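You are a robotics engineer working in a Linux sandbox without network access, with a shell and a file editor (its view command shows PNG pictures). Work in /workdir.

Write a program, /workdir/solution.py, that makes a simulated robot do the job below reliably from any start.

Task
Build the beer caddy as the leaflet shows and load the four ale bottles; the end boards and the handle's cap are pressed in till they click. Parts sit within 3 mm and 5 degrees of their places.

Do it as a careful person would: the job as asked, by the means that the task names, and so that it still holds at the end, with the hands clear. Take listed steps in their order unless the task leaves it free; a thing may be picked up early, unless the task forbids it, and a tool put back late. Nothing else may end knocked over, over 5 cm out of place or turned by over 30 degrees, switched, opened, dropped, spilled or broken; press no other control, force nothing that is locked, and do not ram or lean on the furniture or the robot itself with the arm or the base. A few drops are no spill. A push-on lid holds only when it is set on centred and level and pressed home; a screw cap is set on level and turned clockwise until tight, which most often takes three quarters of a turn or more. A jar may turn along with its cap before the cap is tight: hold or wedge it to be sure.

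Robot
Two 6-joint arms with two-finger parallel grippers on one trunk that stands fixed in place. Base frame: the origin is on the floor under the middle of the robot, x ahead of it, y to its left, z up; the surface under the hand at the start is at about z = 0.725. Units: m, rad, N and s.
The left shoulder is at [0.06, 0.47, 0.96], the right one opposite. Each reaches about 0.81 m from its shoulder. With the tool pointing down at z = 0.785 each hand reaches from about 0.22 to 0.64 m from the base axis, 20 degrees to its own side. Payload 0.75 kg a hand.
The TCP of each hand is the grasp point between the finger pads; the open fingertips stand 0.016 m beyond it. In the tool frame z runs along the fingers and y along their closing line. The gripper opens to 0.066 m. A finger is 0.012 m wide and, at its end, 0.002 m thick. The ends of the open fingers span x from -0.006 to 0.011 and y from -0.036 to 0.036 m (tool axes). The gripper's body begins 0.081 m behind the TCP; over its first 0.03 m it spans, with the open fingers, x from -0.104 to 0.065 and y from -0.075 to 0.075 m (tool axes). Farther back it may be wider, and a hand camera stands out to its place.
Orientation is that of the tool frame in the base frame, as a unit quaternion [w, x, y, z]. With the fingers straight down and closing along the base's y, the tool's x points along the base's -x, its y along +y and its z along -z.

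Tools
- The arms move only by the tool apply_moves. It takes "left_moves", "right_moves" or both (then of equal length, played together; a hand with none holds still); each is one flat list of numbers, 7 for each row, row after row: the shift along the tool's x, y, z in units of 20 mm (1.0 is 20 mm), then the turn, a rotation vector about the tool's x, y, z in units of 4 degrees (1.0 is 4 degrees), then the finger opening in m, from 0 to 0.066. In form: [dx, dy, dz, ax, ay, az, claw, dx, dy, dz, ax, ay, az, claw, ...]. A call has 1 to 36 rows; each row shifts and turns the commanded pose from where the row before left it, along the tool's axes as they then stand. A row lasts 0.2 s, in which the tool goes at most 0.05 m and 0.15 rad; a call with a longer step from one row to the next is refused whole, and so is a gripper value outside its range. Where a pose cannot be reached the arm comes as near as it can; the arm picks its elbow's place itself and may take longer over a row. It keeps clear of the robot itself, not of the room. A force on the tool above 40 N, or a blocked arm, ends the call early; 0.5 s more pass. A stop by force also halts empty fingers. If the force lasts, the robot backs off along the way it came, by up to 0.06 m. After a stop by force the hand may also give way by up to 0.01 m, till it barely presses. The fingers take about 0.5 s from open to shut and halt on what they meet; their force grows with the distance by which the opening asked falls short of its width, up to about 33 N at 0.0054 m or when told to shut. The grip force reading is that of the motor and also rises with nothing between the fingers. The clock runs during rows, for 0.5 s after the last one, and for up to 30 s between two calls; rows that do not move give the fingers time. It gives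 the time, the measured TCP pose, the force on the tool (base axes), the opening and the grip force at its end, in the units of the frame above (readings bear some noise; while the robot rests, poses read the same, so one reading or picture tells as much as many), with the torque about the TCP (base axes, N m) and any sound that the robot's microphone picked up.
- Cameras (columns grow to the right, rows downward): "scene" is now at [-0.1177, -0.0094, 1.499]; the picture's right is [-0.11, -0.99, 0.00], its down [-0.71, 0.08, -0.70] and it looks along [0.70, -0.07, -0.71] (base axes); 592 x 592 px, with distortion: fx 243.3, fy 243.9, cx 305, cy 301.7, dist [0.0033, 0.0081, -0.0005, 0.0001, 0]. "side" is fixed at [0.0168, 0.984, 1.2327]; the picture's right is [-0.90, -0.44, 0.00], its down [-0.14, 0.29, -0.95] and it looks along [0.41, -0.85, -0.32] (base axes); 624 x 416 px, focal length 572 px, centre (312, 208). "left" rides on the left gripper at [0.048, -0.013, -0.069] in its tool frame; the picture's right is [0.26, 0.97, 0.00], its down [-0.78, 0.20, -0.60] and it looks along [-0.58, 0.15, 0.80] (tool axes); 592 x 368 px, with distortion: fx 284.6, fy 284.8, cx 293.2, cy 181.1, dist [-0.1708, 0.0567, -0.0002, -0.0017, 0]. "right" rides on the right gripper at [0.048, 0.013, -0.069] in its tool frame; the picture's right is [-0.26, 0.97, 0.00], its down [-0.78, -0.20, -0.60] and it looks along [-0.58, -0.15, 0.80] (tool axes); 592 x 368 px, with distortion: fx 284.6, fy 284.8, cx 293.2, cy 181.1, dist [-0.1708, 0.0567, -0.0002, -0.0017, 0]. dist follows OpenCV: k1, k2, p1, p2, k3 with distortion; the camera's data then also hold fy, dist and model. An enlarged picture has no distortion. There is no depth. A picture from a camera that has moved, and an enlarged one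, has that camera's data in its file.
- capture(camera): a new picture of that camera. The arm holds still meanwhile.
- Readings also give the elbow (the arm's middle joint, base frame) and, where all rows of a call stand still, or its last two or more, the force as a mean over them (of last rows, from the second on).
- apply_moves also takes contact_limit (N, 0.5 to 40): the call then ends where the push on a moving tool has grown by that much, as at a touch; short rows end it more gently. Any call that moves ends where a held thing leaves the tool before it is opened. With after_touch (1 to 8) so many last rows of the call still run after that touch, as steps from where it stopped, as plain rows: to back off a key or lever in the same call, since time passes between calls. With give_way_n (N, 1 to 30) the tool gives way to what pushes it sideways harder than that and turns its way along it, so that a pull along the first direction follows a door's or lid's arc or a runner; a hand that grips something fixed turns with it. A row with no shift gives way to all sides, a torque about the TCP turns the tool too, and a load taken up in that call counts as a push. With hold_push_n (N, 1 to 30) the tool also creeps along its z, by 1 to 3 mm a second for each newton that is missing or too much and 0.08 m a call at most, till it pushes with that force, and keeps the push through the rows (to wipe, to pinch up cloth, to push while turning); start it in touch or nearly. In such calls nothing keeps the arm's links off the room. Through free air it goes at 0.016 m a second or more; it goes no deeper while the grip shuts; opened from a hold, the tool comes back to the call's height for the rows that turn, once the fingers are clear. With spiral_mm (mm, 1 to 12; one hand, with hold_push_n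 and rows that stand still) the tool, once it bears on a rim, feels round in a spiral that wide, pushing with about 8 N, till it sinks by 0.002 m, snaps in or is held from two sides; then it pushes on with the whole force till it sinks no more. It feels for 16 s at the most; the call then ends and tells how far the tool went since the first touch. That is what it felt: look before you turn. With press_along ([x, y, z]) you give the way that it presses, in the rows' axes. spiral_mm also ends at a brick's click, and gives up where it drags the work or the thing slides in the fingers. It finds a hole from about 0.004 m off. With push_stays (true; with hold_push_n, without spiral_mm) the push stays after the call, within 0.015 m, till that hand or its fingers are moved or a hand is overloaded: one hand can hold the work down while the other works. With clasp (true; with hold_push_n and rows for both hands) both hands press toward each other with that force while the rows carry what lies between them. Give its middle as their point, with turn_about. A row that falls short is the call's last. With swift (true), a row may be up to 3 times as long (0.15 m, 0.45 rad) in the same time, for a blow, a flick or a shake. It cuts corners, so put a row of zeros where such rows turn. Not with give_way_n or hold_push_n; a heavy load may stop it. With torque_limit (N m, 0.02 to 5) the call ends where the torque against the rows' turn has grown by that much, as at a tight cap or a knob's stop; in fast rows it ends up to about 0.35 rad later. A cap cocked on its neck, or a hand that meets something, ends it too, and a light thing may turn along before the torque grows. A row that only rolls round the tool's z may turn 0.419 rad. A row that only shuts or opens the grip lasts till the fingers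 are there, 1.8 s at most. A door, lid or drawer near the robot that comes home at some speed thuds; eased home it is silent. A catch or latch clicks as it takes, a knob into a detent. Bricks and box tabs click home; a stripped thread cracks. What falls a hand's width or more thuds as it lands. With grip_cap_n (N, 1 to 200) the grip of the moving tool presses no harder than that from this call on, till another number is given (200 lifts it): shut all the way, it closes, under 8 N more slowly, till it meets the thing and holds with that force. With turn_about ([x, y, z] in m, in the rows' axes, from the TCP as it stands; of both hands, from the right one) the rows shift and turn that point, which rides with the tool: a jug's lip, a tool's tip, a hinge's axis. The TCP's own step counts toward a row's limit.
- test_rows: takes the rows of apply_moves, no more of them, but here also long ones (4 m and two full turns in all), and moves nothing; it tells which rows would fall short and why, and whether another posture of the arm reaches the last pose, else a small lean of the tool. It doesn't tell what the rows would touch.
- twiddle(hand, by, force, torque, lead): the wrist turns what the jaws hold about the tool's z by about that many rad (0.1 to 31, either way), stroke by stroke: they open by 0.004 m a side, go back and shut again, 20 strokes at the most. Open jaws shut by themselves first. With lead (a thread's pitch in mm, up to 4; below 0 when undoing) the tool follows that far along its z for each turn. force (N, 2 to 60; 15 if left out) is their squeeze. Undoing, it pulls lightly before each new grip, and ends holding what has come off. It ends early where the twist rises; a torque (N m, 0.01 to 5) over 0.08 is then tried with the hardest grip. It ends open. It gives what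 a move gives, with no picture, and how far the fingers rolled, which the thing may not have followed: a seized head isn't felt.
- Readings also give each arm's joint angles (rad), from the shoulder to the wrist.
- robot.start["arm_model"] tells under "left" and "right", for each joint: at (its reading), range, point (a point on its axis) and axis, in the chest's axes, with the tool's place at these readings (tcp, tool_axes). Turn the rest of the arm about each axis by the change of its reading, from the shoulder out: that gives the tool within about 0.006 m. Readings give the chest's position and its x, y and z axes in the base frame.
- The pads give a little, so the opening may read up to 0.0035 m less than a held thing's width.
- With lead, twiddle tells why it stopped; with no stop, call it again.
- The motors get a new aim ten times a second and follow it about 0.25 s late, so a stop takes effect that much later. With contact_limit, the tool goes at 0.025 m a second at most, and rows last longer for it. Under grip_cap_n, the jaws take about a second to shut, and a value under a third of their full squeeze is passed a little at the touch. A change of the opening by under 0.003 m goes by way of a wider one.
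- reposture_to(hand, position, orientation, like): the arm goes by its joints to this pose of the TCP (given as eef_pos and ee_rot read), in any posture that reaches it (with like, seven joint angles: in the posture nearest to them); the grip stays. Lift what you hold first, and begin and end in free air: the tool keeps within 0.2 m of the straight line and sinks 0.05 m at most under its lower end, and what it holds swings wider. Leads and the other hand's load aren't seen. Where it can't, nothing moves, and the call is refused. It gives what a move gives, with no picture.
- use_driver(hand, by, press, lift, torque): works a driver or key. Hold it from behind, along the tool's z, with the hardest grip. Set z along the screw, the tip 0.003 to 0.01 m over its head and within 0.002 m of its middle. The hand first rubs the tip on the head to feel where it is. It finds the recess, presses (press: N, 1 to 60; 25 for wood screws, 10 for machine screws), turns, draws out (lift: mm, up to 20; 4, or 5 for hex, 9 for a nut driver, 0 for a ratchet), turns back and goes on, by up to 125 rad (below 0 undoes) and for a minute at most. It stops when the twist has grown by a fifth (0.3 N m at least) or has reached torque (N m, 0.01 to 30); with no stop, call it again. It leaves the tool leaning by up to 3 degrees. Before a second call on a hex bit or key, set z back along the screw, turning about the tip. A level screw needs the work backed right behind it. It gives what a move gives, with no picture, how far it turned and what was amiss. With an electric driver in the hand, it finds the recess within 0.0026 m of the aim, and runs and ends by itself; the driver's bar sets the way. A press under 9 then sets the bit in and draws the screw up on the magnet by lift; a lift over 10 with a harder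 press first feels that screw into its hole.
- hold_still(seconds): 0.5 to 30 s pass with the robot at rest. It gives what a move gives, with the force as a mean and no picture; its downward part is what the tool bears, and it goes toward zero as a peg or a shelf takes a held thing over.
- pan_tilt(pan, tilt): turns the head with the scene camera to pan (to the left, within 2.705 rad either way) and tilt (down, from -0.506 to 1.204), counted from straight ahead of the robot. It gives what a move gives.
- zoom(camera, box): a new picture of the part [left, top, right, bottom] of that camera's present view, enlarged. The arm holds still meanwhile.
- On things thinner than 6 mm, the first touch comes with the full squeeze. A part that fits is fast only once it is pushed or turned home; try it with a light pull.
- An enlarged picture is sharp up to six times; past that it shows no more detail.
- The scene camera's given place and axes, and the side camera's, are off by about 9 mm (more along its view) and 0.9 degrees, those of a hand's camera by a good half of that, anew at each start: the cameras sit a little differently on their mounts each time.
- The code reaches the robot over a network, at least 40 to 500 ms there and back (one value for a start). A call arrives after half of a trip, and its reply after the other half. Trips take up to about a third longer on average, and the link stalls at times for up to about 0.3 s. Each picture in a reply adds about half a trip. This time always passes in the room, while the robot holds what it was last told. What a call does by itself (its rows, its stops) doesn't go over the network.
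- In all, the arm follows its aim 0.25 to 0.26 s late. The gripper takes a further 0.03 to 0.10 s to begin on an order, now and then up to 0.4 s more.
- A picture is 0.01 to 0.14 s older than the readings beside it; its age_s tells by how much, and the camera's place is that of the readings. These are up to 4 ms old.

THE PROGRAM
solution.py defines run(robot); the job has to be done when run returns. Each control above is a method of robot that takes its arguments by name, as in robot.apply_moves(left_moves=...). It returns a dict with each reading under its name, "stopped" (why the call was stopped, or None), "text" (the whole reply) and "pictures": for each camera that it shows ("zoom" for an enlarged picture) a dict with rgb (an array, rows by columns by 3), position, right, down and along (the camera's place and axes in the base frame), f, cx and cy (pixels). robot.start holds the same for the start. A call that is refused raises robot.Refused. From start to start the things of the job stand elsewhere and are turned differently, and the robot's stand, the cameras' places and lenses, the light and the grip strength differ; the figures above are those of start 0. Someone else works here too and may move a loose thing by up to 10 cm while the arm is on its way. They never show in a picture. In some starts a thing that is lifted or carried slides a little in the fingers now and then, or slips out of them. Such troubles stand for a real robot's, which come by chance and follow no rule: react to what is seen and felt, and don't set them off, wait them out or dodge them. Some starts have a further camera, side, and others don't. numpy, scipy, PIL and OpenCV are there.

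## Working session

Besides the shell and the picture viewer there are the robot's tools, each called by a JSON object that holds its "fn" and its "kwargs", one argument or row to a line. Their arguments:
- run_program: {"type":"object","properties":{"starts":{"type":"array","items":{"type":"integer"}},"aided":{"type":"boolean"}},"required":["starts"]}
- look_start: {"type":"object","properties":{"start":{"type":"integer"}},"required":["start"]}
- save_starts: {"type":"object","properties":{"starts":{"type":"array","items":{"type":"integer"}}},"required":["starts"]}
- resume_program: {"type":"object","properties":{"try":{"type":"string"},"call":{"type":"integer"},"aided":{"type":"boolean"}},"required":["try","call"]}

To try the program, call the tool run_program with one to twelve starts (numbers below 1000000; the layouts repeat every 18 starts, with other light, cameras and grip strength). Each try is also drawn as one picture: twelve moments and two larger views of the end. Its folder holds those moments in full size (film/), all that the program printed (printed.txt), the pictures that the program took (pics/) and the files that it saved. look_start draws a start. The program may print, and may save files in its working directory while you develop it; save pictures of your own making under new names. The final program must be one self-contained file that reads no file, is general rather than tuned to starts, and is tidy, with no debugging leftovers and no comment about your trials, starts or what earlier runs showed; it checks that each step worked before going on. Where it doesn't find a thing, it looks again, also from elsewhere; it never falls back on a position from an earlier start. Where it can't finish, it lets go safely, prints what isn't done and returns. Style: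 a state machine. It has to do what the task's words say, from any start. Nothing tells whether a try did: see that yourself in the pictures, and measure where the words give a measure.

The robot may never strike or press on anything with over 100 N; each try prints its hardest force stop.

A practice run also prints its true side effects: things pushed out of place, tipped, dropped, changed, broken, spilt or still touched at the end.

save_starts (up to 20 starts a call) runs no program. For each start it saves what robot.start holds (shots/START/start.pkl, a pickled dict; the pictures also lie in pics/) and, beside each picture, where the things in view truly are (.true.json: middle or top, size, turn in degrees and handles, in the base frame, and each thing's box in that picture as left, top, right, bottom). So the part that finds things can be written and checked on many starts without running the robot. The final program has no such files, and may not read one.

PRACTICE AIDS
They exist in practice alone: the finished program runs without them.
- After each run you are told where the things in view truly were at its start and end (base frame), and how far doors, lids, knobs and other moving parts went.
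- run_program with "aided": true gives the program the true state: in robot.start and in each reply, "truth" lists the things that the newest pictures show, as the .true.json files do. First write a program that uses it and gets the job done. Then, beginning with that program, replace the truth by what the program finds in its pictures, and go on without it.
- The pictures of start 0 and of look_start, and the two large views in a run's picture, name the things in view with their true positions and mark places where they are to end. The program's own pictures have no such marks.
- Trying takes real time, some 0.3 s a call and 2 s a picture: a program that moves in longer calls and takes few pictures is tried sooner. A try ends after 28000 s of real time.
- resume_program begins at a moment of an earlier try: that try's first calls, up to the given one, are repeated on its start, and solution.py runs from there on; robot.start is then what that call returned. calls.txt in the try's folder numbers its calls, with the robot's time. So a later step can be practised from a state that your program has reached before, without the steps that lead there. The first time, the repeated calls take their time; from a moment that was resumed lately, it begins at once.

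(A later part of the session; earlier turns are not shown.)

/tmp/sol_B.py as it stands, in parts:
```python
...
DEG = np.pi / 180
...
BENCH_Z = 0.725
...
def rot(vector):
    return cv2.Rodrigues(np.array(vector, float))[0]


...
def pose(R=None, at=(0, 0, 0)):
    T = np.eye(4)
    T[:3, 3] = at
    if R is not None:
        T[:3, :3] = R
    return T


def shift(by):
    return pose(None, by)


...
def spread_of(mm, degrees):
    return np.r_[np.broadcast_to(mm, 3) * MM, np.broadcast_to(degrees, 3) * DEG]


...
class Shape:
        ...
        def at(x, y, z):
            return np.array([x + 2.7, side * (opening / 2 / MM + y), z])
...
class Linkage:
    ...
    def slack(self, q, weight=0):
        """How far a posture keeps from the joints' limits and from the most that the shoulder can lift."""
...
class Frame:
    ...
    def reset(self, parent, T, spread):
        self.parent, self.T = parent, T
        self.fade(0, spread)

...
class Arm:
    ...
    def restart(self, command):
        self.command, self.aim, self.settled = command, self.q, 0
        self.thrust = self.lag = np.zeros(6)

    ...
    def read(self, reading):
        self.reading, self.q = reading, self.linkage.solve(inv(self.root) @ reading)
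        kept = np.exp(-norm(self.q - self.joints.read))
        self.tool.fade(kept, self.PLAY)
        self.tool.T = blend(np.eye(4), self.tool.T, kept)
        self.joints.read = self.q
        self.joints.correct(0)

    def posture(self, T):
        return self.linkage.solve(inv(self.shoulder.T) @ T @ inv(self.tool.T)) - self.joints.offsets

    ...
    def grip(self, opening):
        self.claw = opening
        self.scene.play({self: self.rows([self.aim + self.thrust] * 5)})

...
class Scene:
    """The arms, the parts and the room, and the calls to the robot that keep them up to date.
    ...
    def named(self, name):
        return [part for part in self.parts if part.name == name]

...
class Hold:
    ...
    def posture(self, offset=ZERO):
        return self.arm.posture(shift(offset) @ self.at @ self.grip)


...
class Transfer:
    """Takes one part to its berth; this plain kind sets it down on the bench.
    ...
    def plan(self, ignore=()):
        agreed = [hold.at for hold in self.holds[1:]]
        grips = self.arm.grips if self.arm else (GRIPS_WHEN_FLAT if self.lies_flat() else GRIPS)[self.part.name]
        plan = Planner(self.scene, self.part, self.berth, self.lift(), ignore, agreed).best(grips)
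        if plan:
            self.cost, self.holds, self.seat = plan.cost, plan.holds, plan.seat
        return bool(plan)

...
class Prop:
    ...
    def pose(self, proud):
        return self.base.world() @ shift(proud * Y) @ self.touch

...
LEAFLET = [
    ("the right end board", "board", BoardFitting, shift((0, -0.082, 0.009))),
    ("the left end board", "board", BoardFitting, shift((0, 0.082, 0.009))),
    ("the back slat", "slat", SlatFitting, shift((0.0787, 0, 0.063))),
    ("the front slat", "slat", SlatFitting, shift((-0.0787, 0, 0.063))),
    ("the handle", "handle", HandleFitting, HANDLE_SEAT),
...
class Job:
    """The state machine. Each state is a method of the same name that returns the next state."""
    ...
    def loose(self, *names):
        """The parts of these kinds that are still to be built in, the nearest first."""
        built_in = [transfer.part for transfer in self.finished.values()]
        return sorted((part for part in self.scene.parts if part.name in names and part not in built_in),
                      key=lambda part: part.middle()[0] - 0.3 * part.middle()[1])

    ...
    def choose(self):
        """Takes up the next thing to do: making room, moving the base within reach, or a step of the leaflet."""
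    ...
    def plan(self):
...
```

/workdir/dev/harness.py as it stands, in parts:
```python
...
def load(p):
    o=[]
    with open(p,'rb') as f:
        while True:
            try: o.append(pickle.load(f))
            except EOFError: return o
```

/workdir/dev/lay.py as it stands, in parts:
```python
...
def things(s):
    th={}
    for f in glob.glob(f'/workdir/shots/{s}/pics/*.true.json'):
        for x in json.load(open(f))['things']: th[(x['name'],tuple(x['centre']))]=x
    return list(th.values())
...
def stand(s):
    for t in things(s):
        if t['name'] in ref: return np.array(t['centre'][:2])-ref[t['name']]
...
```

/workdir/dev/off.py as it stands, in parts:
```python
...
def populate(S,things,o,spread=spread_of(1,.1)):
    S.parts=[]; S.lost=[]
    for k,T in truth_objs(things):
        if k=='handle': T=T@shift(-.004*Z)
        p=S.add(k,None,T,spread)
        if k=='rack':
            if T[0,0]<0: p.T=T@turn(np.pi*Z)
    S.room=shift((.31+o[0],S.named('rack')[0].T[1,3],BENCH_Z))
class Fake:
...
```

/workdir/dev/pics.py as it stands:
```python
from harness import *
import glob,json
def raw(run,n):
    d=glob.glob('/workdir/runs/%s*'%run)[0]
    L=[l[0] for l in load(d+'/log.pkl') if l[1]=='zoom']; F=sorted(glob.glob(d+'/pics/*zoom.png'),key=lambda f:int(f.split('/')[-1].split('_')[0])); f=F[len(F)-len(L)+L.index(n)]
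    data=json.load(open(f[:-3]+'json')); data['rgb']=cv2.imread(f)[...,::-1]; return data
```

```bash
cd /workdir; cat src/d_linkage.py; sed -n 110,240p src/i_plan.py; ls dev; tail -60 runs/056_start181/calls.txt | tr '\n' ';'
```

```text
# ---------------------------------------------------------------- the arm's linkage

class Linkage:
    """Kinematics of one arm from its shoulder, for one or many postures at a time."""

    AXES = (2, 1, 1, 2, 1, 2)
    WEIGHTS = {2: 6.2, 3: 5.9, 6: 2.1}
    STRENGTH = 9.55

    def __init__(self, model):
        at, limits, points, axes = (np.delete(model[key], 2, 0) for key in ("at", "range", "point", "axis"))
        upper, fore, hand = points[2] - points[1], points[4] - points[2], model["tcp"] - points[4]
        self.shoulder = points[1]
        self.lengths = (0, norm(upper), norm(fore), 0, 0, norm(hand))
        self.signs = np.where(np.array(self.AXES) == 2, axes[0][2], 1)
        bend = np.arctan2(upper @ np.cross(axes[1], Z), upper[2]) - at[1]
        self.bends = np.array([0, bend, -bend, 0, 0, 0])
        self.low, self.high = limits[:, 0] + 0.08, limits[:, 1] - 0.08
        self.high[1], self.low[2], self.low[4] = limits[1, 1], bend + 0.18, 0.2

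    def links(self, q):
        angles = q * self.signs + self.bends
        frames = [np.eye(4)]
        for joint, (axis, length) in enumerate(zip(self.AXES, self.lengths)):
            a, b = (axis + 1) % 3, (axis + 2) % 3
            hinge = np.zeros(angles.shape[:-1] + (4, 4)) + np.eye(4)
            hinge[..., a, a] = hinge[..., b, b] = np.cos(angles[..., joint])
            hinge[..., b, a] = np.sin(angles[..., joint])
            hinge[..., a, b] = -hinge[..., b, a]
            hinge[..., :3, 3] = length * hinge[..., :3, 2]
            frames.append(frames[-1] @ hinge)
        return frames

    def tool(self, q):
        return self.links(q)[-1]

    def jacobian(self, q):
        """The tool's twist, in its own frame, for a turn of each joint."""
        frames = self.links(q)
        back = inv(frames[-1])
        return np.array([adjoint(back @ T)[:, 3 + axis] for T, axis in zip(frames, self.AXES)]).T * self.signs

    def solve(self, T):
        """The posture for a tool pose; beyond the reach the elbow comes out straight."""
        _, upper, fore, _, _, hand = self.lengths
        x, y, z = np.moveaxis(T[..., :3, 3] - hand * T[..., :3, 2], -1, 0)
        cosine = (x * x + y * y + z * z - upper ** 2 - fore ** 2) / (2 * upper * fore)
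        elbow = np.arccos(np.clip(cosine, -1, 1))
        lift = np.arctan2(np.hypot(x, y), z) - np.arctan2(fore * np.sin(elbow), upper + fore * np.cos(elbow))
        angles = np.stack([np.arctan2(y, x), lift, elbow, 0 * x, 0 * x, 0 * x], -1)
        forearm = self.tool((angles - self.bends) * self.signs)
        R = np.swapaxes(forearm[..., :3, :3], -1, -2) @ T[..., :3, :3]
        angles[..., 3] = np.arctan2(R[..., 1, 2], R[..., 0, 2])
        angles[..., 4] = np.arccos(np.clip(R[..., 2, 2], -1, 1))
        angles[..., 5] = np.arctan2(R[..., 2, 1], -R[..., 2, 0])
        return (angles - self.bends) * self.signs

    def slack(self, q, weight=0):
        """How far a posture keeps from the joints' limits and from the most that the shoulder can lift."""
        upper, fore = q[..., 1] + self.bends[1], q[..., 1] + q[..., 2]
        hand = np.cos(q[..., 4]) * np.sin(fore) + np.sin(q[..., 4]) * np.cos(q[..., 3]) * np.cos(fore)
        reaches = np.cumsum(np.stack([np.sin(upper), np.sin(fore), hand], -1) * np.take(self.lengths, (1, 2, 5)), -1)
        torque = reaches @ [*self.WEIGHTS.values()] + weight * reaches[..., 2]
        return np.minimum(np.minimum(q - self.low, self.high - q).min(-1), (self.STRENGTH - torque) / 3)


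class Planner:
    """Finds the holds that take one part from where it is to a berth."""

    HANDOVER_COST = 1.5

    def __init__(self, scene, part, berth, lift=ZERO, ignore=(), agreed=()):
        self.scene, self.part, self.berth = scene, part, berth
        self.lift, self.agreed, self.holder = lift, agreed, scene.holder(part)
        self.obstacles, self.surroundings = (scene.obstacles(ignore=[*scene.family(part), *ignore], leeway=leeway)
                                             for leeway in (0, 0.006 if self.holder else 0.014))

    def strain(self, arm, berth, grips):
        """How awkward each grip is at each seat and on the way in; infinite where it can't be done."""
        hand = hand_balls(grips.opening)
        tools = [berth.world(berth.seats, offset)[:, None] @ grips.poses for offset in berth.entry]
        weights = [[WEIGHTS[self.part.name]]] * len(tools) + [[0], [0]]
        tools += [tools[-1] @ shift(-back * Z) for back in (grips.back / 2, grips.back)]
        postures = arm.posture(np.reshape(tools, (len(tools), -1, 4, 4)))
        slack = arm.linkage.slack(postures, np.array(weights)).min(0)
        least_slack, least_gap = (0, -5 * MM) if arm is self.holder else (0.03, -3 * MM * grips.makeshift)
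        least_gap -= self.scene.squeeze
        gaps = np.where((slack > least_slack) & (np.ptp(postures, axis=0).max(1) < 1.5), 1.0, -1.0)
        obstacles = self.surroundings if berth.host else self.obstacles
        for some in postures:
            alive = gaps > least_gap
            gaps[alive] = np.minimum(gaps[alive], arm.clearance(some[alive], obstacles, hand))
        costs = (8 * np.maximum(0.55 - slack, 0) ** 2 + 15 * np.maximum(0.2 - slack, 0)
                 + 0.15 * np.abs(postures[0, :, 3]) + 2 * np.maximum(1 - gaps / 0.02, 0) ** 2
                 + 5 * sum(np.abs(postures - q).max(2).min(0) < 0.3 for q in arm.stopped_in))
        return np.where(gaps > least_gap, costs, np.inf).reshape(len(berth.seats), -1)

    def easiest(self, arms, grips):
        """The easiest hold on the part at the berth."""
        costs = np.array([self.strain(arm, self.berth, grips) for arm in arms]) + grips.costs
        if np.isinf(costs.min()):
            raise DeadEnd(f"no hand can get at the {self.part.name}")
        arm, seat, grip = np.unravel_index(costs.argmin(), costs.shape)
        return Hold(arms[arm], grips, grips.poses[grip], self.berth.seats[seat])

    def takings(self, arm, grips):
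        """The poses of the part, the grips that the arm can take on it and the cost of each pair."""
        if self.holder:
            poses, grips = self.part.world()[None], dataclasses.replace(grips.only([0]), poses=inv(self.part.T)[None])
            costs = np.full((1, 1), 0 if arm is self.holder else np.inf)
        else:
            poses = self.part.world() @ SYMMETRIES[self.part.name]
            costs = 0.7 * self.strain(arm, Berth(None, poses, [self.lift, ZERO]), grips) + grips.costs
        usable = np.isfinite(costs).any(0)
        return poses, grips.only(usable), costs[:, usable]

    def passable(self, hold, goal, offset=ZERO):
        hand = np.vstack([hand_balls(hold.kind.width), moved(self.part.shape.balls, inv(hold.grip))])
        ends = hold.posture(offset), hold.arm.posture(goal @ hold.grip)
        return Route(hold.arm, ends, self.obstacles, hand, self.part).find()

    def transit(self, arm, starts, goals, grips):
        """What it costs to carry the part from each start to each goal with each grip."""
        change = arm.posture(starts[:, None] @ grips.poses)[:, None] - arm.posture(goals[:, None] @ grips.poses)
        rolls = np.abs([change[..., 3], change[..., 3] + change[..., 5]])
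        return 0.1 * np.linalg.norm(change, axis=3) + 5 * np.maximum(rolls.max(0) - 3, 0)

    def direct(self, arm, poses, grips, taking):
        """The plans in which the arm does it all; with a makeshift grip they are the last resort."""
        seats = self.berth.seats
        costs = (taking[:, None] + self.transit(arm, poses, self.berth.gate(seats), grips)
                 + 1.5 * self.strain(arm, self.berth, grips) + 10 * grips.makeshift)
        for grip, cost in zip(grips.poses, np.moveaxis(costs, 2, 0)):
            start, seat = np.unravel_index(cost.argmin(), cost.shape)
            yield Plan(cost.min(), [Hold(arm, grips, grip, poses[start])], seats[seat])

    def meetings(self):
        """Poses of the part in free air between the arms, with the one agreed on in an earlier plan."""
        random, shape = self.scene.belief.random, self.part.shape
        upright, roll = self.berth.world(self.berth.seats[0])[:3, :3], 1.3 * Y * (self.part.name == "slat")
        axes = [rot(random.uniform(0, 2 * np.pi) * Z) @ upright @ rot(random.uniform(-1, 1) * roll) for _ in range(300)]
        places = random.uniform((0.22, -0.06, 0.9), (0.38, 0.06, 1.06), (300, 3))
        poses = poses_of(axes, places) @ shift(-shape.middle())
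        room = self.obstacles.gaps(np.array([moved(shape.balls, T) for T in poses])).min(1)
        roomiest = poses[np.argsort(-np.minimum(room, 0.04), kind="stable")[:100]]
        return Berth(None, np.array([*self.agreed, *roomiest]), [ZERO])

    def relayed(self, giver, poses, grips, taking):
        """The best plans in which the giver hands the part to the other arm."""
        taker, meeting, seats, plans = self.scene.other(giver), self.meetings(), self.berth.seats, []
        seconds = GRIPS[self.part.name].spun(SYMMETRIES[self.part.name][::6])
        putting = 1.5 * self.strain(taker, self.berth, seconds) + 2 * seconds.costs
        usable = np.isfinite(putting).any(0)
        if not usable.any():
            return plans
        seconds = seconds.only(usable)
        giving = (taking[:, None] + self.transit(giver, poses, meeting.seats, grips)
                  + 0.5 * self.strain(giver, meeting, grips))
        getting = (putting[:, None, usable] + self.transit(taker, self.berth.gate(seats), meeting.seats, seconds)
                   + 0.5 * self.strain(taker, meeting, seconds))
        passing = giving.min(0)[:, :, None] + getting.min(0)[:, None]
        costs = passing.min(0) + self.HANDOVER_COST
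        for depth, least in ((0, 0.025), (-0.04, 0.06), (-0.1, 0.09)):
            costs[cdist(grips.poses @ [0, 0, depth, 1], seconds.poses @ [0, 0, depth, 1]) < least] = np.inf
        for first, second in zip(*np.unravel_index(np.argsort(costs, None)[:400], costs.shape)):
            if np.isinf(costs[first, second]) or len(plans) == 20:
                break
            gap = ball_gap(grips.swept(grips.poses[first]), seconds.swept(seconds.poses[second]))
            if gap > 0.006:
                place = passing[:, first, second].argmin()
                holds = [Hold(giver, grips, grips.poses[first], poses[giving[:, place, first].argmin()]),
                         Hold(taker, seconds, seconds.poses[second], meeting.seats[place])]
                plans.append(Plan(costs[first, second] + 100 * max(0.016 - gap, 0), holds,
                                  seats[getting[:, place, second].argmin()]))
        return plans

    def workable(self, plans):
        """The cheapest of the plans that has a free way."""
        for plan in for_at_most(12, sorted(plans, key=lambda plan: plan.cost)[:4]):
            goals = [hold.at for hold in plan.holds[1:]] + [self.berth.gate(plan.seat)]
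            offsets = ZERO if self.holder else self.lift, ZERO
            if np.isfinite(plan.cost) and all(map(self.passable, plan.holds, goals, offsets)):
                return plan
        return None

    def best(self, grips):
        takings = [(arm, *self.takings(arm, grips)) for arm in self.scene.arms]
        takings = [taking for taking in takings if taking[-1].size]
        directs = [plan for taking in takings for plan in self.direct(*taking)]
        easy = self.workable([plan for plan in directs if plan.cost < 2 * self.HANDOVER_COST])
        if easy:
            return easy
        relays = [plan for taking in takings for plan in self.relayed(*taking)]
        groups = sorted((directs, relays), key=lambda plans: min((plan.cost for plan in plans), default=0))
        return self.workable(groups[0]) or self.workable(groups[1])


__pycache__
a_.py
an.py
ba.py
ba2.py
caddy.py
capst.py
cm.py
cm2.py
col.py
diag.py
drop.py
exp.py
ffit.py
ffit2.py
fit1.py
g1.py
g2.py
gaps.py
harness.py
inject.py
inject2.py
jumps.py
kdata.pkl
kfit.py
kfit2.py
kfit3.py
kin0.py
kreg.py
kreg2.py
lay.py
live.py
mc.py
off.py
ov
pics.py
q1.py
q2.py
q3.py
q4.py
q5.py
rect.py
replay.py
rp2.py
salv.py
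salv2.py
slide.py
slide2.py
slips.py
srch.py
srch2.py
t1.py
t2.py
t3.py
t4.py
tr.py
vis0.py
476 946.9 s apply_moves;477 948.4 s apply_moves;478 952.9 s apply_moves;479 953.0 s zoom;480 959.5 s apply_moves;481 959.5 s zoom;482 960.0 s zoom;483 960.3 s zoom;484 963.6 s apply_moves;485 963.6 s zoom;486 971.9 s apply_moves;487 973.8 s apply_moves;488 975.4 s apply_moves;489 980.9 s apply_moves;490 981.0 s zoom;491 986.1 s apply_moves;492 986.1 s zoom;493 986.6 s zoom;494 986.9 s zoom;495 992.6 s apply_moves;496 992.7 s zoom;497 1000.8 s apply_moves;498 1006.8 s apply_moves;499 1008.7 s apply_moves;500 1016.6 s apply_moves;501 1019.1 s apply_moves;502 1019.2 s zoom;503 1027.3 s apply_moves;504 1035.1 s apply_moves;505 1036.2 s apply_moves;506 1036.3 s zoom;507 1036.8 s zoom;508 1037.1 s zoom;509 1043.0 s apply_moves;510 1043.1 s zoom;511 1051.2 s apply_moves;512 1059.0 s apply_moves;513 1063.0 s apply_moves;514 1064.6 s apply_moves;515 1068.7 s apply_moves;516 1068.7 s zoom;517 1075.4 s apply_moves;518 1075.5 s zoom;519 1075.9 s zoom;520 1076.2 s zoom;521 1079.3 s apply_moves;522 1079.3 s zoom;523 1087.5 s apply_moves;524 1090.1 s apply_moves;525 1091.8 s apply_moves;526 1098.1 s apply_moves;527 1098.2 s zoom;528 1104.5 s apply_moves;529 1104.5 s zoom;530 1104.9 s zoom;531 1105.2 s zoom;532 1108.7 s apply_moves;533 1108.8 s zoom;534 1115.7 s apply_moves;535 1118.8 s apply_moves;
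```

View /workdir/runs/056_start180/film.png

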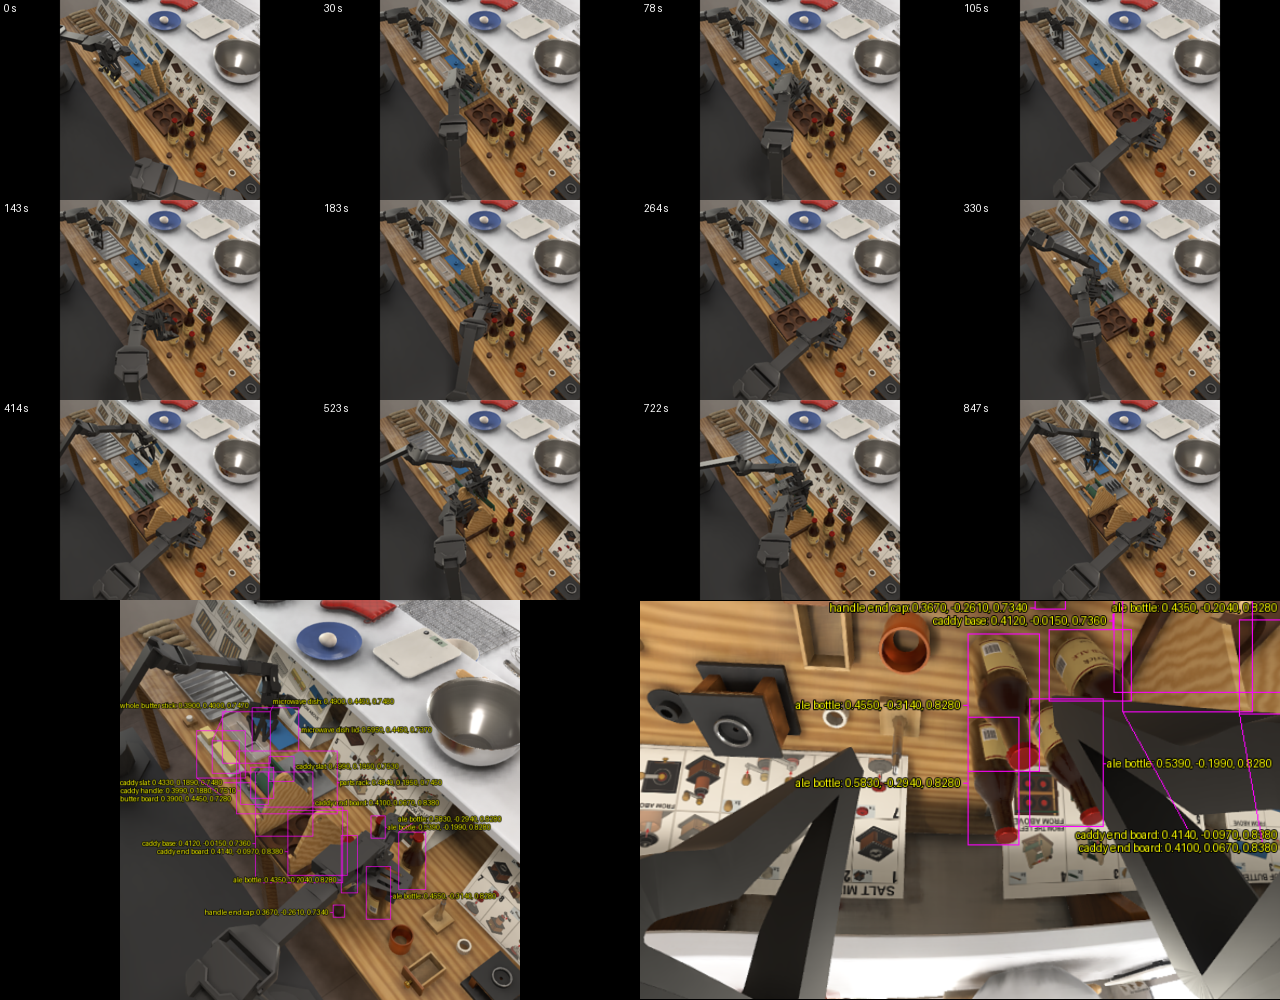

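View /workdir/runs/056_start181/film.png

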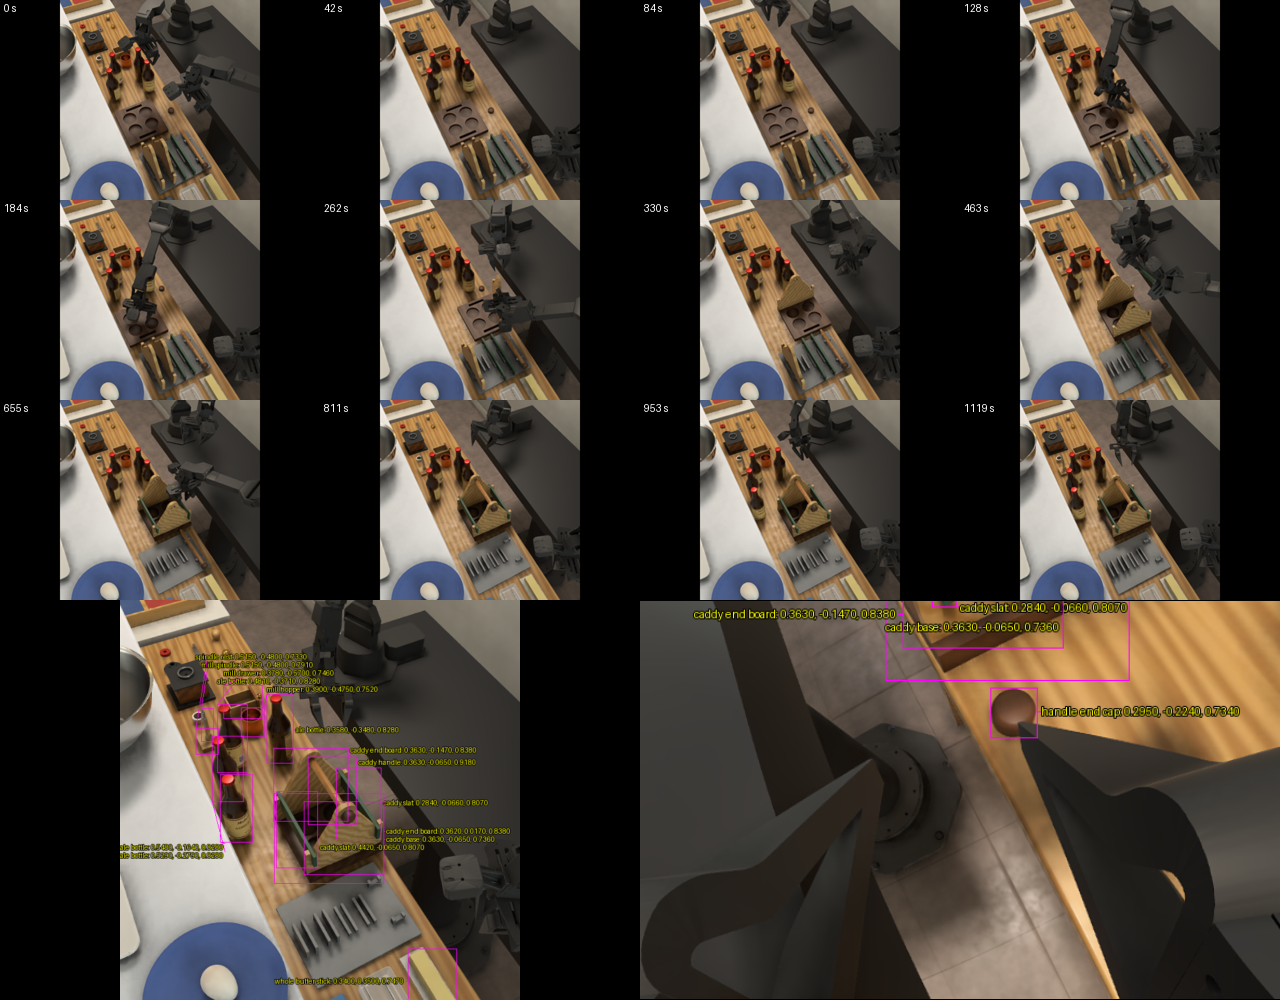

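```bash
cd /workdir; cat dev/off.py; cat tools/dry.sh; cat dev/t4.py | head -60; ls -t dev/*.py | head -8; nproc
```

```text
"""dry run of the planning on a perfect fake robot"""
from harness import *
import lay
def populate(S,things,o,spread=spread_of(1,.1)):
    S.parts=[]; S.lost=[]
    for k,T in truth_objs(things):
        if k=='handle': T=T@shift(-.004*Z)
        p=S.add(k,None,T,spread)
        if k=='rack':
            if T[0,0]<0: p.T=T@turn(np.pi*Z)
    S.room=shift((.31+o[0],S.named('rack')[0].T[1,3],BENCH_Z))
class Fake:
    Refused=KeyError
    def __init__(s,n): s.start=pickle.load(open(f'/workdir/shots/{n}/start.pkl','rb')); s.t=0
def play(S,rows):
    S.robot.t+=max(map(len,rows.values()))*.2+1
    for a in rows:
        a.read(a.root@a.linkage.tool(a.aim)); a.width=a.claw or a.grips.width; a.fingers.shape=finger_shape(round(a.width,3))
def why(P,arm,berth,grips):
    hand=hand_balls(grips.opening); grips=grips.poses
    tools=[berth.world(berth.seats,o)[:,None]@grips for o in berth.entry]; tools+=[tools[-1]@shift(-b*Z) for b in (.02,.04)]
    q=arm.posture(np.reshape(tools,(len(tools),-1,4,4))); sl=arm.linkage.slack(q); ok=(sl.min(0)>.03)&(np.ptp(q,axis=0).max(1)<1.5)
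    s='%s n=%d slack ok per step %s all %d best %.2f'%(arm.side,len(ok),(sl>.03).sum(1),ok.sum(),sl.min(0).max())
    if ok.any():
        g=np.array([arm.clearance(x[ok],P.obstacles,hand) for x in q]); s+=' gaps max %s joint %.1f n %d'%((g.max(1)*1e3).round(1),g.min(0).max()*1e3,(g.min(0)>0).sum())
    return s
def explain(P,G):
    print('   no plan for',P.part.name,P.part.middle(),'->',P.berth.world(P.berth.seats[0])[:3,3],'held' if P.holder else '')
    for a in P.scene.arms:
        if not P.holder: print('    take',why(P,a,Berth(None,P.part.world()@SYMMETRIES[P.part.name],[P.lift,ZERO]),G))
        print('    put ',why(P,a,P.berth,GRIPS[P.part.name]))
_find=Route.find
def find(R):
    t=time.process_time(); r=_find(R); t=time.process_time()-t
    if r is None or t>1.5 or len(r)>130: print('    route',r and len(r),'%.1fs'%t,R.arm.side,*R.ends,*[R.arm.pose_at(q)[:3,3] for q in R.ends],R.tight.min(1)*1e3+3)
    return r
Route.find=find
if __name__=='__main__':
  Job.doubtful_joints=lambda J:[]; Search.run=lambda *a:0; Transfer.has_clicked=lambda T:T.CLICKS and J.state is State.CHECK
  Scene.play=play; Scene.look=lambda S,c,*p,**k:np.ones(len(p),bool); Scene.snap=lambda *a:None; Belief.fit=lambda *a:1
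  def fit(T):
      if T.host: T.post_lookout()
      if T.part.name=='cap' and T.host: T.prop=Prop(T.scene)
      for e in T.berth.entry[1:]: T.arm.glide(T.arm.bringing(T.berth.world(T.seat,e)))
  for c in [Transfer]+Transfer.__subclasses__(): c.fit=fit
  _best=Planner.best
  def best(P,*a):
      p=_best(P,*a); P.scene.last=p
      if not p and os.environ.get('V'): explain(P,*a)
      return p
  Planner.best=best
  for s in map(int,sys.argv[1:]):
    J=Job(Fake(s)); S=J.scene; populate(S,lay.things(s),lay.stand(s)); J.base,=S.named('base'); J.state=State.CALIBRATE; J.rack,=S.named('rack'); J.brink.T=S.room.copy(); print('== layout',s,lay.stand(s)); t0=time.process_time(); t1=t0
    for a in S.arms: a.retire()
    while J.state is not State.DONE and J.setbacks<2:
        st=J.state; J.step(); T=J.transfer
        if st is State.CHOOSE and J.state is State.LOCATE and T.host and T.part.name in os.environ.get('FLAT',''):
            p=T.part; m=p.middle(); sg=np.random.choice((1,-1))
            if p.name=='slat': p.T=shift(-.003*Z)@turn(sg*np.pi/2*Y,m)@p.T
            if p.name=='board': p.T=shift(.05*Z)@turn(-np.pi/2*Y,p.T[:3,3])@p.T
            if p.name=='cap': p.T=shift(.006*Z)@turn(np.random.uniform(0,6.3)*Z,m)@turn(np.pi/2*Y,m)@p.T
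            if T.title=='the front right bottle': p.T=shift(.03*Z)@turn(-np.pi/2*Y,p.T[:3,3])@p.T
        if st is State.HOIST: line='  hoisted %s %s'%(T.title,T.arm and T.part.tilt())
        if st is State.HAND_OVER: line+=' handed'
        if J.state is State.GRASP:
            f=lambda h:'%s%s z%s'%(h.arm.side[0],(h.grip[:3,3]*1e3).round().astype(int),h.grip[:3,2].round(1))
            line='  %s %s cost %.1f'%(T.title or 'aside '+T.part.name+str(T.seat[:2,3]),' > '.join(map(f,T.holds)),S.last.cost)
        if st is State.CHECK: print(line,'cpu %.0f'%(time.process_time()-t1)); t1=time.process_time()
    print('  sim',round(S.robot.t),'cpu',round(time.process_time()-t0),len(J.finished))
#!/bin/bash
cd /workdir/dev; (python3 off.py $1 > /tmp/o1.txt 2>&1 &  python3 off.py $2 > /tmp/o2.txt 2>&1; wait); cat /tmp/o1.txt /tmp/o2.txt | grep -E "^==|^[A-Z_]+:|sim|bottle.*>|route|Trace|Error|Not done|aside" | cut -c1-150 | awk '/^==/{printf "\n"} {printf "%s |", $0}' | sed 's/ [rl]\[[^]]*\] z\[[^]]*\]//g; s/  */ /g; s/route None \([0-9.]*s [a-z]*\)[^|]*/route None \1/g'; echo
from pics import *
from ba2 import adjust
import live; Fit.run=harness._run if 0 else sys.modules['harness']._run
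scenes=[]
def view(st,n,cam):
    J=pickle.load(open('/workdir/runs/029_start0/state_%d.pkl'%st,'rb')); S=J.scene; h,=S.named('handle'); h.shape=SHAPES['handle']; data=raw('029',n)
    c=S.head
    if cam!='scene': a=getattr(S,cam); a.read(lens_pose(data)@inv(a.mount)); c=a.camera
    if n==280: a.fingers.shape=finger_shape(.048)
    S.unsettle(h,2,2); print(n,S.fit(Picture(data,c),[h],0))
    scenes.append(dict(objs=[('handle',np.eye(4),np.ones(6)*1e-5)],views=[dict(p=data,C=c.seen_from(h),hulls=S.blinds(c),stiff=1e2)]))
view(278,278,'left'); view(278,280,'left'); view(285,285,'left'); view(286,289,'left'); view(286,288,'right'); view(286,290,'scene')
adjust(scenes,['hdr','hdl','hdl2','hdr2','tipl','tipr'],dict(DIM),(3,2,2,1.5,1.2,1,1))
dev/caddy.py
dev/a_.py
dev/rp2.py
dev/mc.py
dev/slips.py
dev/off.py
dev/slide2.py
dev/slide.py
2
```

```bash
cd /workdir; ls runs/056_start181/pics | tail -24 | tr '\n' ' '; cat runs/056_start181/pics/$(ls runs/056_start181/pics | grep json | tail -1); ls runs/056_start181/film; grep -rh "short by" runs/*/log.txt runs/*/printed.txt 2>/dev/null | cut -c1-330 | sort | uniq -c | sort -rn | head -12; grep -c "out of reach" runs/0[45]*/log.txt | grep -v ":0"
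```

```text
562_zoom.json 562_zoom.png 564_zoom.json 564_zoom.png 571_zoom.json 571_zoom.png 573_zoom.json 573_zoom.png 574_zoom.json 574_zoom.png 575_zoom.json 575_zoom.png 577_zoom.json 577_zoom.png 582_zoom.json 582_zoom.png 584_zoom.json 584_zoom.png 585_zoom.json 585_zoom.png 586_zoom.json 586_zoom.png 588_zoom.json 588_zoom.png {"position": [0.2004, -0.2916, 0.9303], "right": [-0.0996, 0.9609, 0.2584], "down": [0.7876, -0.0826, 0.6107], "along": [0.6081, 0.2643, -0.7485], "f": 1067.9, "cx": 317.9, "cy": 437.3, "age_s": 0.055}00_0s.png
01_42s.png
02_84s.png
03_128s.png
04_184s.png
05_262s.png
06_330s.png
07_463s.png
08_655s.png
09_811s.png
10_953s.png
11_1119s.png
      1 {'stopped': None, 'text': 'left hand would fall short: row 1 (row 1: the arm is stretched; short by 0.519 m and 0.0 rad; no clear posture reaches the last pose from here)', 'left hand would fall short': 'row 1 (row 1: the arm is stretched; short by 0.519 m and 0.0 rad; no clear posture reaches the last pose from here)', 'picture
      1    !! call 78 t 151.9 None {'right hand out of reach, approached as far as the arm can': 'row 4 (row 4: the arm is stretched; short by 0.013 m and 0.017 rad)', 'stops so far': 2}
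      1    !! call 70 t 141.8 None {'right hand out of reach, approached as far as the arm can': 'row 4 (row 4: the arm is stretched; short by 0.013 m and 0.017 rad)', 'stops so far': 1}
      1    !! call 64 t 139.7 None {'right hand out of reach, approached as far as the arm can': 'row 3 (row 3: the arm is stretched; short by 0.008 m and 0.017 rad)'}
      1    !! call 62 t 131.8 None {'right hand out of reach, approached as far as the arm can': 'row 2 (row 2: the arm is stretched; short by 0.011 m and 0.017 rad)'}
      1    !! call 60 t 125.1 None {'left hand out of reach, approached as far as the arm can': "row 4 (row 4: the arm would meet the robot's body; short by 0.004 m and 0.0 rad)"}
      1    !! call 448 t 1036.0 None {'right hand out of reach, approached as far as the arm can': 'row 23 (row 23: joint 6 at its end (1 is at the shoulder); short by 0.012 m and 0.052 rad)'}
runs/041_start70/log.txt:2
```

```bash
cd /workdir
cat dev/harness.py | head -90; cat dev/lay.py | head -30; ls shots | tr '\n' ' '; grep -B6 -A6 "joint 6 at its end" runs/041_start70/log.txt | cut -c1-260
```

```text
import os; os.environ['OMP_NUM_THREADS']=os.environ['OPENBLAS_NUM_THREADS']='1'
import sys,pickle,time,re; sys.path.insert(0,'/workdir/dev')
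import caddy
from caddy import *
cv2.setNumThreads(1)
try:
    import threadpoolctl; threadpoolctl.threadpool_limits(1)
except Exception: pass
np.set_printoptions(suppress=True,linewidth=200,precision=2)
KNOWN=('stopped','text','time_s','pictures','truth','chest position','chest axes','head pan, tilt','taken','stops so far','hardest press of base, trunk or arm so far')
class Rec:
    """logs every call"""
    cur=None
    def __init__(s,robot,n0=0): s.r=robot; s.start=robot.start; s.Refused=robot.Refused; s.n=n0; s.t=0; s.truth=robot.start.get('truth'); s.f=open('log.pkl','wb'); Rec.cur=s; s.out=sys.stdout; sys.stdout=open('log.txt','w',1)
    def __getattr__(s,n):
        if n.startswith('__'): raise AttributeError(n)
        def f(**k):
            r=getattr(s.r,n)(**k); s.n+=1; s.t=r.get('time_s',s.t)
            if r.get('truth'): s.truth=r['truth']
            pickle.dump((s.n,n,k,{a:b for a,b in r.items() if a!='pictures'}),s.f); s.f.flush()
            ex={a:b for a,b in r.items() if a not in KNOWN and 'of its own' not in a and not re.match('(left|right)(_(eef|ee_|ft_|wrist_t|gripper_w|grasp_f|joint a|elbow|mean f)| joints allow)',a)}
            if ex or r.get('stopped'): print('   !! call',s.n,'t',s.t,r.get('stopped'),ex)
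            return r
        return f
    def __reduce__(s): return (_cur,())
def _cur(): return Rec.cur
_run=Fit.run; VERBOSE=[True]
def run_fit(self):
    before=self.poses(); d0=[p.doubt(self.picture.camera) for p in self.parts]
    share=_run(self); pic=self.picture; n=Rec.cur.n if Rec.cur else getattr(pic,'tag',0)
    if not hasattr(pic,'im'): pic.im=cv2.resize(pic.rgb[...,::-1],None,fx=2,fy=2,interpolation=cv2.INTER_CUBIC)
    if share is not None:
        for p,m in zip(self.outline.pixels,self.met): cv2.circle(pic.im,tuple(np.clip(np.rint(((p+.5)*2-.5)*16),-1e5,1e5).astype(int)),14,(0,255,0) if m>.5 else (0,0,255),-1,cv2.LINE_AA,4)
    os.makedirs('ov',exist_ok=True); cv2.imwrite('ov/%03d.jpg'%n,pic.im)
    if VERBOSE[0]: print('   fit',n,'+'.join(p.name for p in self.parts),'n',len(self.outline),'share',share and round(share,2),'z',round(norm(self.moved),1),'moved',twist_of(inv(before[0])@self.poses()[0])*1e3,'doubt',d0[0]*1e3)
    return share
Fit.run=run_fit
def save(obj,name=None):
    pickle.dump(obj,open('state_%s.pkl'%(name or Rec.cur.n),'wb')); print('saved state at call',Rec.cur.n,'t',Rec.cur.t,'cpu',round(time.process_time()))
def truth_objs(things):
    import vis0; return vis0.truth_objs(things)
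def load(p):
    o=[]
    with open(p,'rb') as f:
        while True:
            try: o.append(pickle.load(f))
            except EOFError: return o
import pickle,numpy as np,json,glob
def things(s):
    th={}
    for f in glob.glob(f'/workdir/shots/{s}/pics/*.true.json'):
        for x in json.load(open(f))['things']: th[(x['name'],tuple(x['centre']))]=x
    return list(th.values())
ref={'mill hopper':(.44,-.425),'mill spindle':(.565,-.43),'butter board':(.39,.445),'whole butter stick':(.39,.4),'steel mixing bowl':(.8,-.22),'microwave dish':(.49,.445),'mill drawer':(.428,-.52)}
def stand(s):
    for t in things(s):
        if t['name'] in ref: return np.array(t['centre'][:2])-ref[t['name']]
if __name__=='__main__':
    seen={}
    for s in range(18):
        o=stand(s); line=''
        for t in sorted(things(s),key=lambda t:t['name']):
            c=np.array(t['centre'][:2])-(o if o is not None else 0)
            if t['name'] in('caddy base','parts rack','leaflet'): line+=' %s(%.0f,%.0f,%.0f)'%(t['name'][-4:],*(c*1e3),t['yaw'])
            if t['name'] in('ale bottle','handle end cap'): line+=' %s(%.0f,%.0f)'%(t['name'][0],*(c*1e3))
            seen[t['name']]=(np.round(c,3),t['size'],t['foot_top_z'],t['tilt'])
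            if s in(9,17) and t['name']=='caddy base': print(t)
        print(s,None if o is None else np.round(o,2),line)
    for k,v in seen.items(): print(k,*v)
0 1 10 11 12 13 14 15 16 17 2 3 4 5 6 7 8 9 
```

{"fn": "save_starts", "kwargs": {
  "starts": [180,181]
}}

```text
shots/180: start.pkl, pics/000_scene.true.json, pics/000_right.true.json, pics/000_left.true.json, pics/000_side.true.json
shots/181: start.pkl, pics/000_scene.true.json, pics/000_right.true.json, pics/000_left.true.json, pics/000_side.true.json
```

View /workdir/runs/056_start181/film/11_1119s.png

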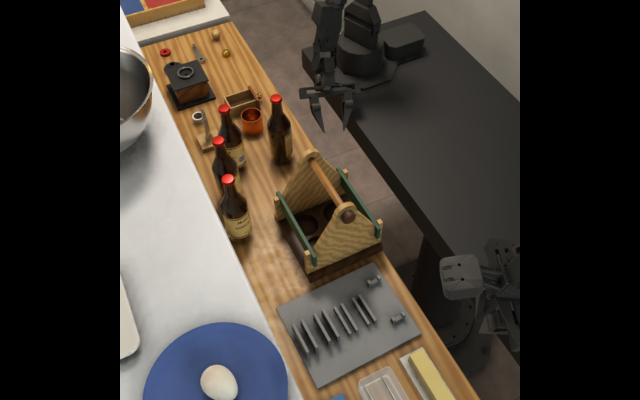

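```bash
cd /workdir/dev; grep -B4 -A4 "out of reach" ../runs/041_start70/log.txt | cut -c1-250; grep -rl "joint 6 at its end" ../runs/*/*.txt; cat > st181.py <<'E'
from off import *
def build(n,base,done,bottles,cap,yaw=0):
    J=Job(Fake(n)); S=J.scene; populate(S,lay.things(n%18),lay.stand(n%18)); J.base,=S.named('base'); J.rack,=S.named('rack'); J.brink.T=S.room.copy()
    J.base.T=J.station=pose(rot(yaw*DEG*Z),(*base,BENCH_Z)); J.finished['the base']=Transfer(S,'the base',J.base,None,J.station)
    for title,name,kind,seat in LEAFLET[:done]:
        p=J.loose(name)[0]; p.reset(J.base,seat,spread_of(.3,.3)); J.finished[title]=kind(S,title,p,J.base,seat)
    for p,b in zip(S.named('bottle')+S.named('cap'),bottles+[cap]): p.T=shift((*b,BENCH_Z))
    for a in S.arms: a.slop=0; a.aim=a.posture(a.home); a.read(a.home); a.restart(a.home)
    return J
Scene.play=play; Job.doubtful_joints=lambda J:[]
def s181(): return build(181,(.363,-.065),5,[(.548,-.164),(.358,-.348),(.529,-.279),(.481,-.371)],(.295,-.224))
def s180(): return build(180,(.412,-.015),2,[(.435,-.204),(.455,-.314),(.539,-.199),(.583,-.294)],(.367,-.261),1)
if __name__=='__main__':
    J=s181(); S=J.scene; a=S.right; print(a.linkage.low,a.linkage.high,np.array(S.robot.start['arm_model']['right']['range']).T)
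    for k in range(8):
        J.choose(); T=J.transfer
        if not T.plan(): print('no plan'); break
        h=T.holds[0]; ready=h.at@h.grip@shift(-h.kind.back*Z); q=a.posture(ready)
        print(len(T.holds),'cost %.1f'%T.cost,'grip q',h.posture(),'ready q',q,ready[:3,3],'z',ready[:3,2],'x',ready[:3,0],'slack %.2f'%a.linkage.slack(q))
        a.stopped_in.append(q)
E
python3 st181.py
```

```text
      see 57 left bottle ok 0.84/180/z2 moved 0.7 mm 0.2 deg
PLAN call 57 t 118 cpu 18 aside bottle 
GRASP call 57 t 118 cpu 19 aside bottle l[  0  -5 158] z[ 0.9  0.5 -0.2][ 1.3  0.7  1.8 -1.3  1.5 -0.7] > r[  0  -4 203] z[ 0.3  0.  -0.9][ 1.2  0.4  1.1 -0.2  1.5 -2. ]
      see 59 left bottle ok 0.79/171/z1 moved 0.4 mm 0.0 deg
   !! call 60 t 125.1 None {'left hand out of reach, approached as far as the arm can': "row 4 (row 4: the arm would meet the robot's body; short by 0.004 m and 0.0 rad)"}
GRASP: out of reach
RECOVER call 60 t 125 cpu 19 aside bottle 
      see 62 left bottle ok 0.84/169/z0 moved 0.4 mm 0.0 deg
  seated? [-318.9 -198.8    0.1    0.1    0.    -0. ]
PLAN call 62 t 128 cpu 19 aside bottle 
../runs/039_start45/log.txt
[-2.97 -1.74  0.38 -2.97  0.2  -2.97] [2.97 1.22 3.03 2.97 2.12 2.97] [[-3.05 -1.82  0.    0.03 -3.05 -1.83 -3.05]
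 [ 3.05  1.22  0.    3.11  3.05  2.2   3.05]]
1 cost 5.1 grip q [0.65 0.5  2.59 2.73 0.66 0.03] ready q [0.6  0.34 2.7  2.63 0.61 0.08] [ 0.28 -0.25  0.77] z [ 0.32  0.56 -0.77] x [0.38 0.66 0.64] slack 0.33
1 cost 8.6 grip q [0.65 0.5  2.59 2.73 0.66 0.03] ready q [0.6  0.34 2.7  2.63 0.61 0.08] [ 0.28 -0.25  0.77] z [ 0.32  0.56 -0.77] x [0.38 0.66 0.64] slack 0.33
1 cost 12.1 grip q [0.65 0.5  2.59 2.73 0.66 0.03] ready q [0.6  0.34 2.7  2.63 0.61 0.08] [ 0.28 -0.25  0.77] z [ 0.32  0.56 -0.77] x [0.38 0.66 0.64] slack 0.33
1 cost 15.6 grip q [0.65 0.5  2.59 2.73 0.66 0.03] ready q [0.6  0.34 2.7  2.63 0.61 0.08] [ 0.28 -0.25  0.77] z [ 0.32  0.56 -0.77] x [0.38 0.66 0.64] slack 0.33
1 cost 19.1 grip q [0.65 0.5  2.59 2.73 0.66 0.03] ready q [0.6  0.34 2.7  2.63 0.61 0.08] [ 0.28 -0.25  0.77] z [ 0.32  0.56 -0.77] x [0.38 0.66 0.64] slack 0.33
1 cost 22.6 grip q [0.65 0.5  2.59 2.73 0.66 0.03] ready q [0.6  0.34 2.7  2.63 0.61 0.08] [ 0.28 -0.25  0.77] z [ 0.32  0.56 -0.77] x [0.38 0.66 0.64] slack 0.33
1 cost 26.1 grip q [0.65 0.5  2.59 2.73 0.66 0.03] ready q [0.6  0.34 2.7  2.63 0.61 0.08] [ 0.28 -0.25  0.77] z [ 0.32  0.56 -0.77] x [0.38 0.66 0.64] slack 0.33
1 cost 29.6 grip q [0.65 0.5  2.59 2.73 0.66 0.03] ready q [0.6  0.34 2.7  2.63 0.61 0.08] [ 0.28 -0.25  0.77] z [ 0.32  0.56 -0.77] x [0.38 0.66 0.64] slack 0.33
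```

```bash
cd /workdir/dev; grep -B5 -A5 "joint 6 at its end" ../runs/039_start45/log.txt | cut -c1-220; cat > fl.py <<'E'
from harness import *
import glob
for f in sorted(glob.glob('../runs/0[345]*/log.pkl')):
    try: L=load(f)
    except Exception as e: continue
    for side in ('left','right'):
        qs=[(n,r[side+'_joint angles']) for n,nm,k,r in L if side+'_joint angles' in r]
        bad=[n for n,q in qs if q[5]<0.05]
        if bad: print(f,side,len(bad),bad[:5],bad[-1],qs[-1][0])
    for n,nm,k,r in L:
        for key in r:
            if 'of its own' in key or 'out of reach' in key: print('  ',f[8:20],n,key[:70],str(r[key])[:130])
E
python3 fl.py | cut -c1-230 | awk '{k=$1; c[k]++; if(c[k]<=2) print}' | tail -40
```

```text
      see 442 right base ok 0.72/79/z1 0.73/79/z0 0.70/79/z0 moved 0.6 mm 0.1 deg
      see 442 right cap ok 0.82/66/z3 moved 2.0 mm 1.8 deg
      see 443 scene base ok 0.89/1615/z1 moved 0.5 mm 0.1 deg
      see 443 scene cap ok 0.88/69/z2 moved 0.6 mm 0.2 deg
  watch 443 off [  0.8 -38.9   7.3] rot [-0.3 -1.7  1.6] doubt [0.2 0.1 0.3] caddy [364.2  40.5] 0.1
   !! call 448 t 1036.0 None {'right hand out of reach, approached as far as the arm can': 'row 23 (row 23: joint 6 at its end (1 is at the shoulder); short by 0.012 m and 0.052 rad)'}
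FIT: out of reach
RECOVER call 448 t 1036 cpu 45 the handle's cap 
      see 451 right cap ok 1.00/45/z1 moved 1.1 mm 2.1 deg
      see 453 left cap ok 0.98/76/z3 moved 0.9 mm 4.5 deg
      see 455 left base ok 0.98/866/z1 moved 0.3 mm 0.1 deg
   048_start133 1 1.32 times; it has an f, cx and cy of its own 
   048_start133 2 1.30 times; it has an f, cx and cy of its own 
   048_start135 1 1.32 times; it has an f, cx and cy of its own 
   048_start135 2 1.30 times; it has an f, cx and cy of its own 
   048_start136 1 1.32 times; it has an f, cx and cy of its own 
   048_start136 2 1.30 times; it has an f, cx and cy of its own 
   049_start137 1 1.31 times; it has an f, cx and cy of its own 
   049_start137 2 1.31 times; it has an f, cx and cy of its own 
   049_start138 1 1.32 times; it has an f, cx and cy of its own 
   049_start138 2 1.30 times; it has an f, cx and cy of its own 
   049_start139 1 1.32 times; it has an f, cx and cy of its own 
   049_start139 2 1.30 times; it has an f, cx and cy of its own 
   049_start141 1 1.31 times; it has an f, cx and cy of its own 
   049_start141 2 1.30 times; it has an f, cx and cy of its own 
   049_start142 1 1.31 times; it has an f, cx and cy of its own 
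   049_start142 2 1.30 times; it has an f, cx and cy of its own 
   049_start143 1 1.32 times; it has an f, cx and cy of its own 
   049_start143 2 1.30 times; it has an f, cx and cy of its own 
   049_start147 1 1.31 times; it has an f, cx and cy of its own 
   049_start147 2 1.30 times; it has an f, cx and cy of its own 
   049_start148 1 1.32 times; it has an f, cx and cy of its own 
   049_start148 2 1.30 times; it has an f, cx and cy of its own 
   049_start149 1 1.32 times; it has an f, cx and cy of its own 
   049_start149 2 1.30 times; it has an f, cx and cy of its own 
   049_start151 1 1.32 times; it has an f, cx and cy of its own 
   049_start151 2 1.30 times; it has an f, cx and cy of its own 
   049_start152 1 1.31 times; it has an f, cx and cy of its own 
   049_start152 2 1.31 times; it has an f, cx and cy of its own 
   049_start158 1 1.32 times; it has an f, cx and cy of its own 
   049_start158 2 1.31 times; it has an f, cx and cy of its own 
   050_start143 189 1.19 times; it has an f, cx and cy of its own 
   050_start143 193 2.63 times; it has an f, cx and cy of its own 
   051_start143 189 1.19 times; it has an f, cx and cy of its own 
   051_start143 193 2.65 times; it has an f, cx and cy of its own 
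   052_start143 189 1.18 times; it has an f, cx and cy of its own 
   052_start143 193 2.65 times; it has an f, cx and cy of its own 
   053_start143 189 1.18 times; it has an f, cx and cy of its own 
   053_start143 195 2.65 times; it has an f, cx and cy of its own 
   055_start139 423 1.61 times; it has an f, cx and cy of its own 
   055_start139 428 0.99 times; it has an f, cx and cy of its own 
```

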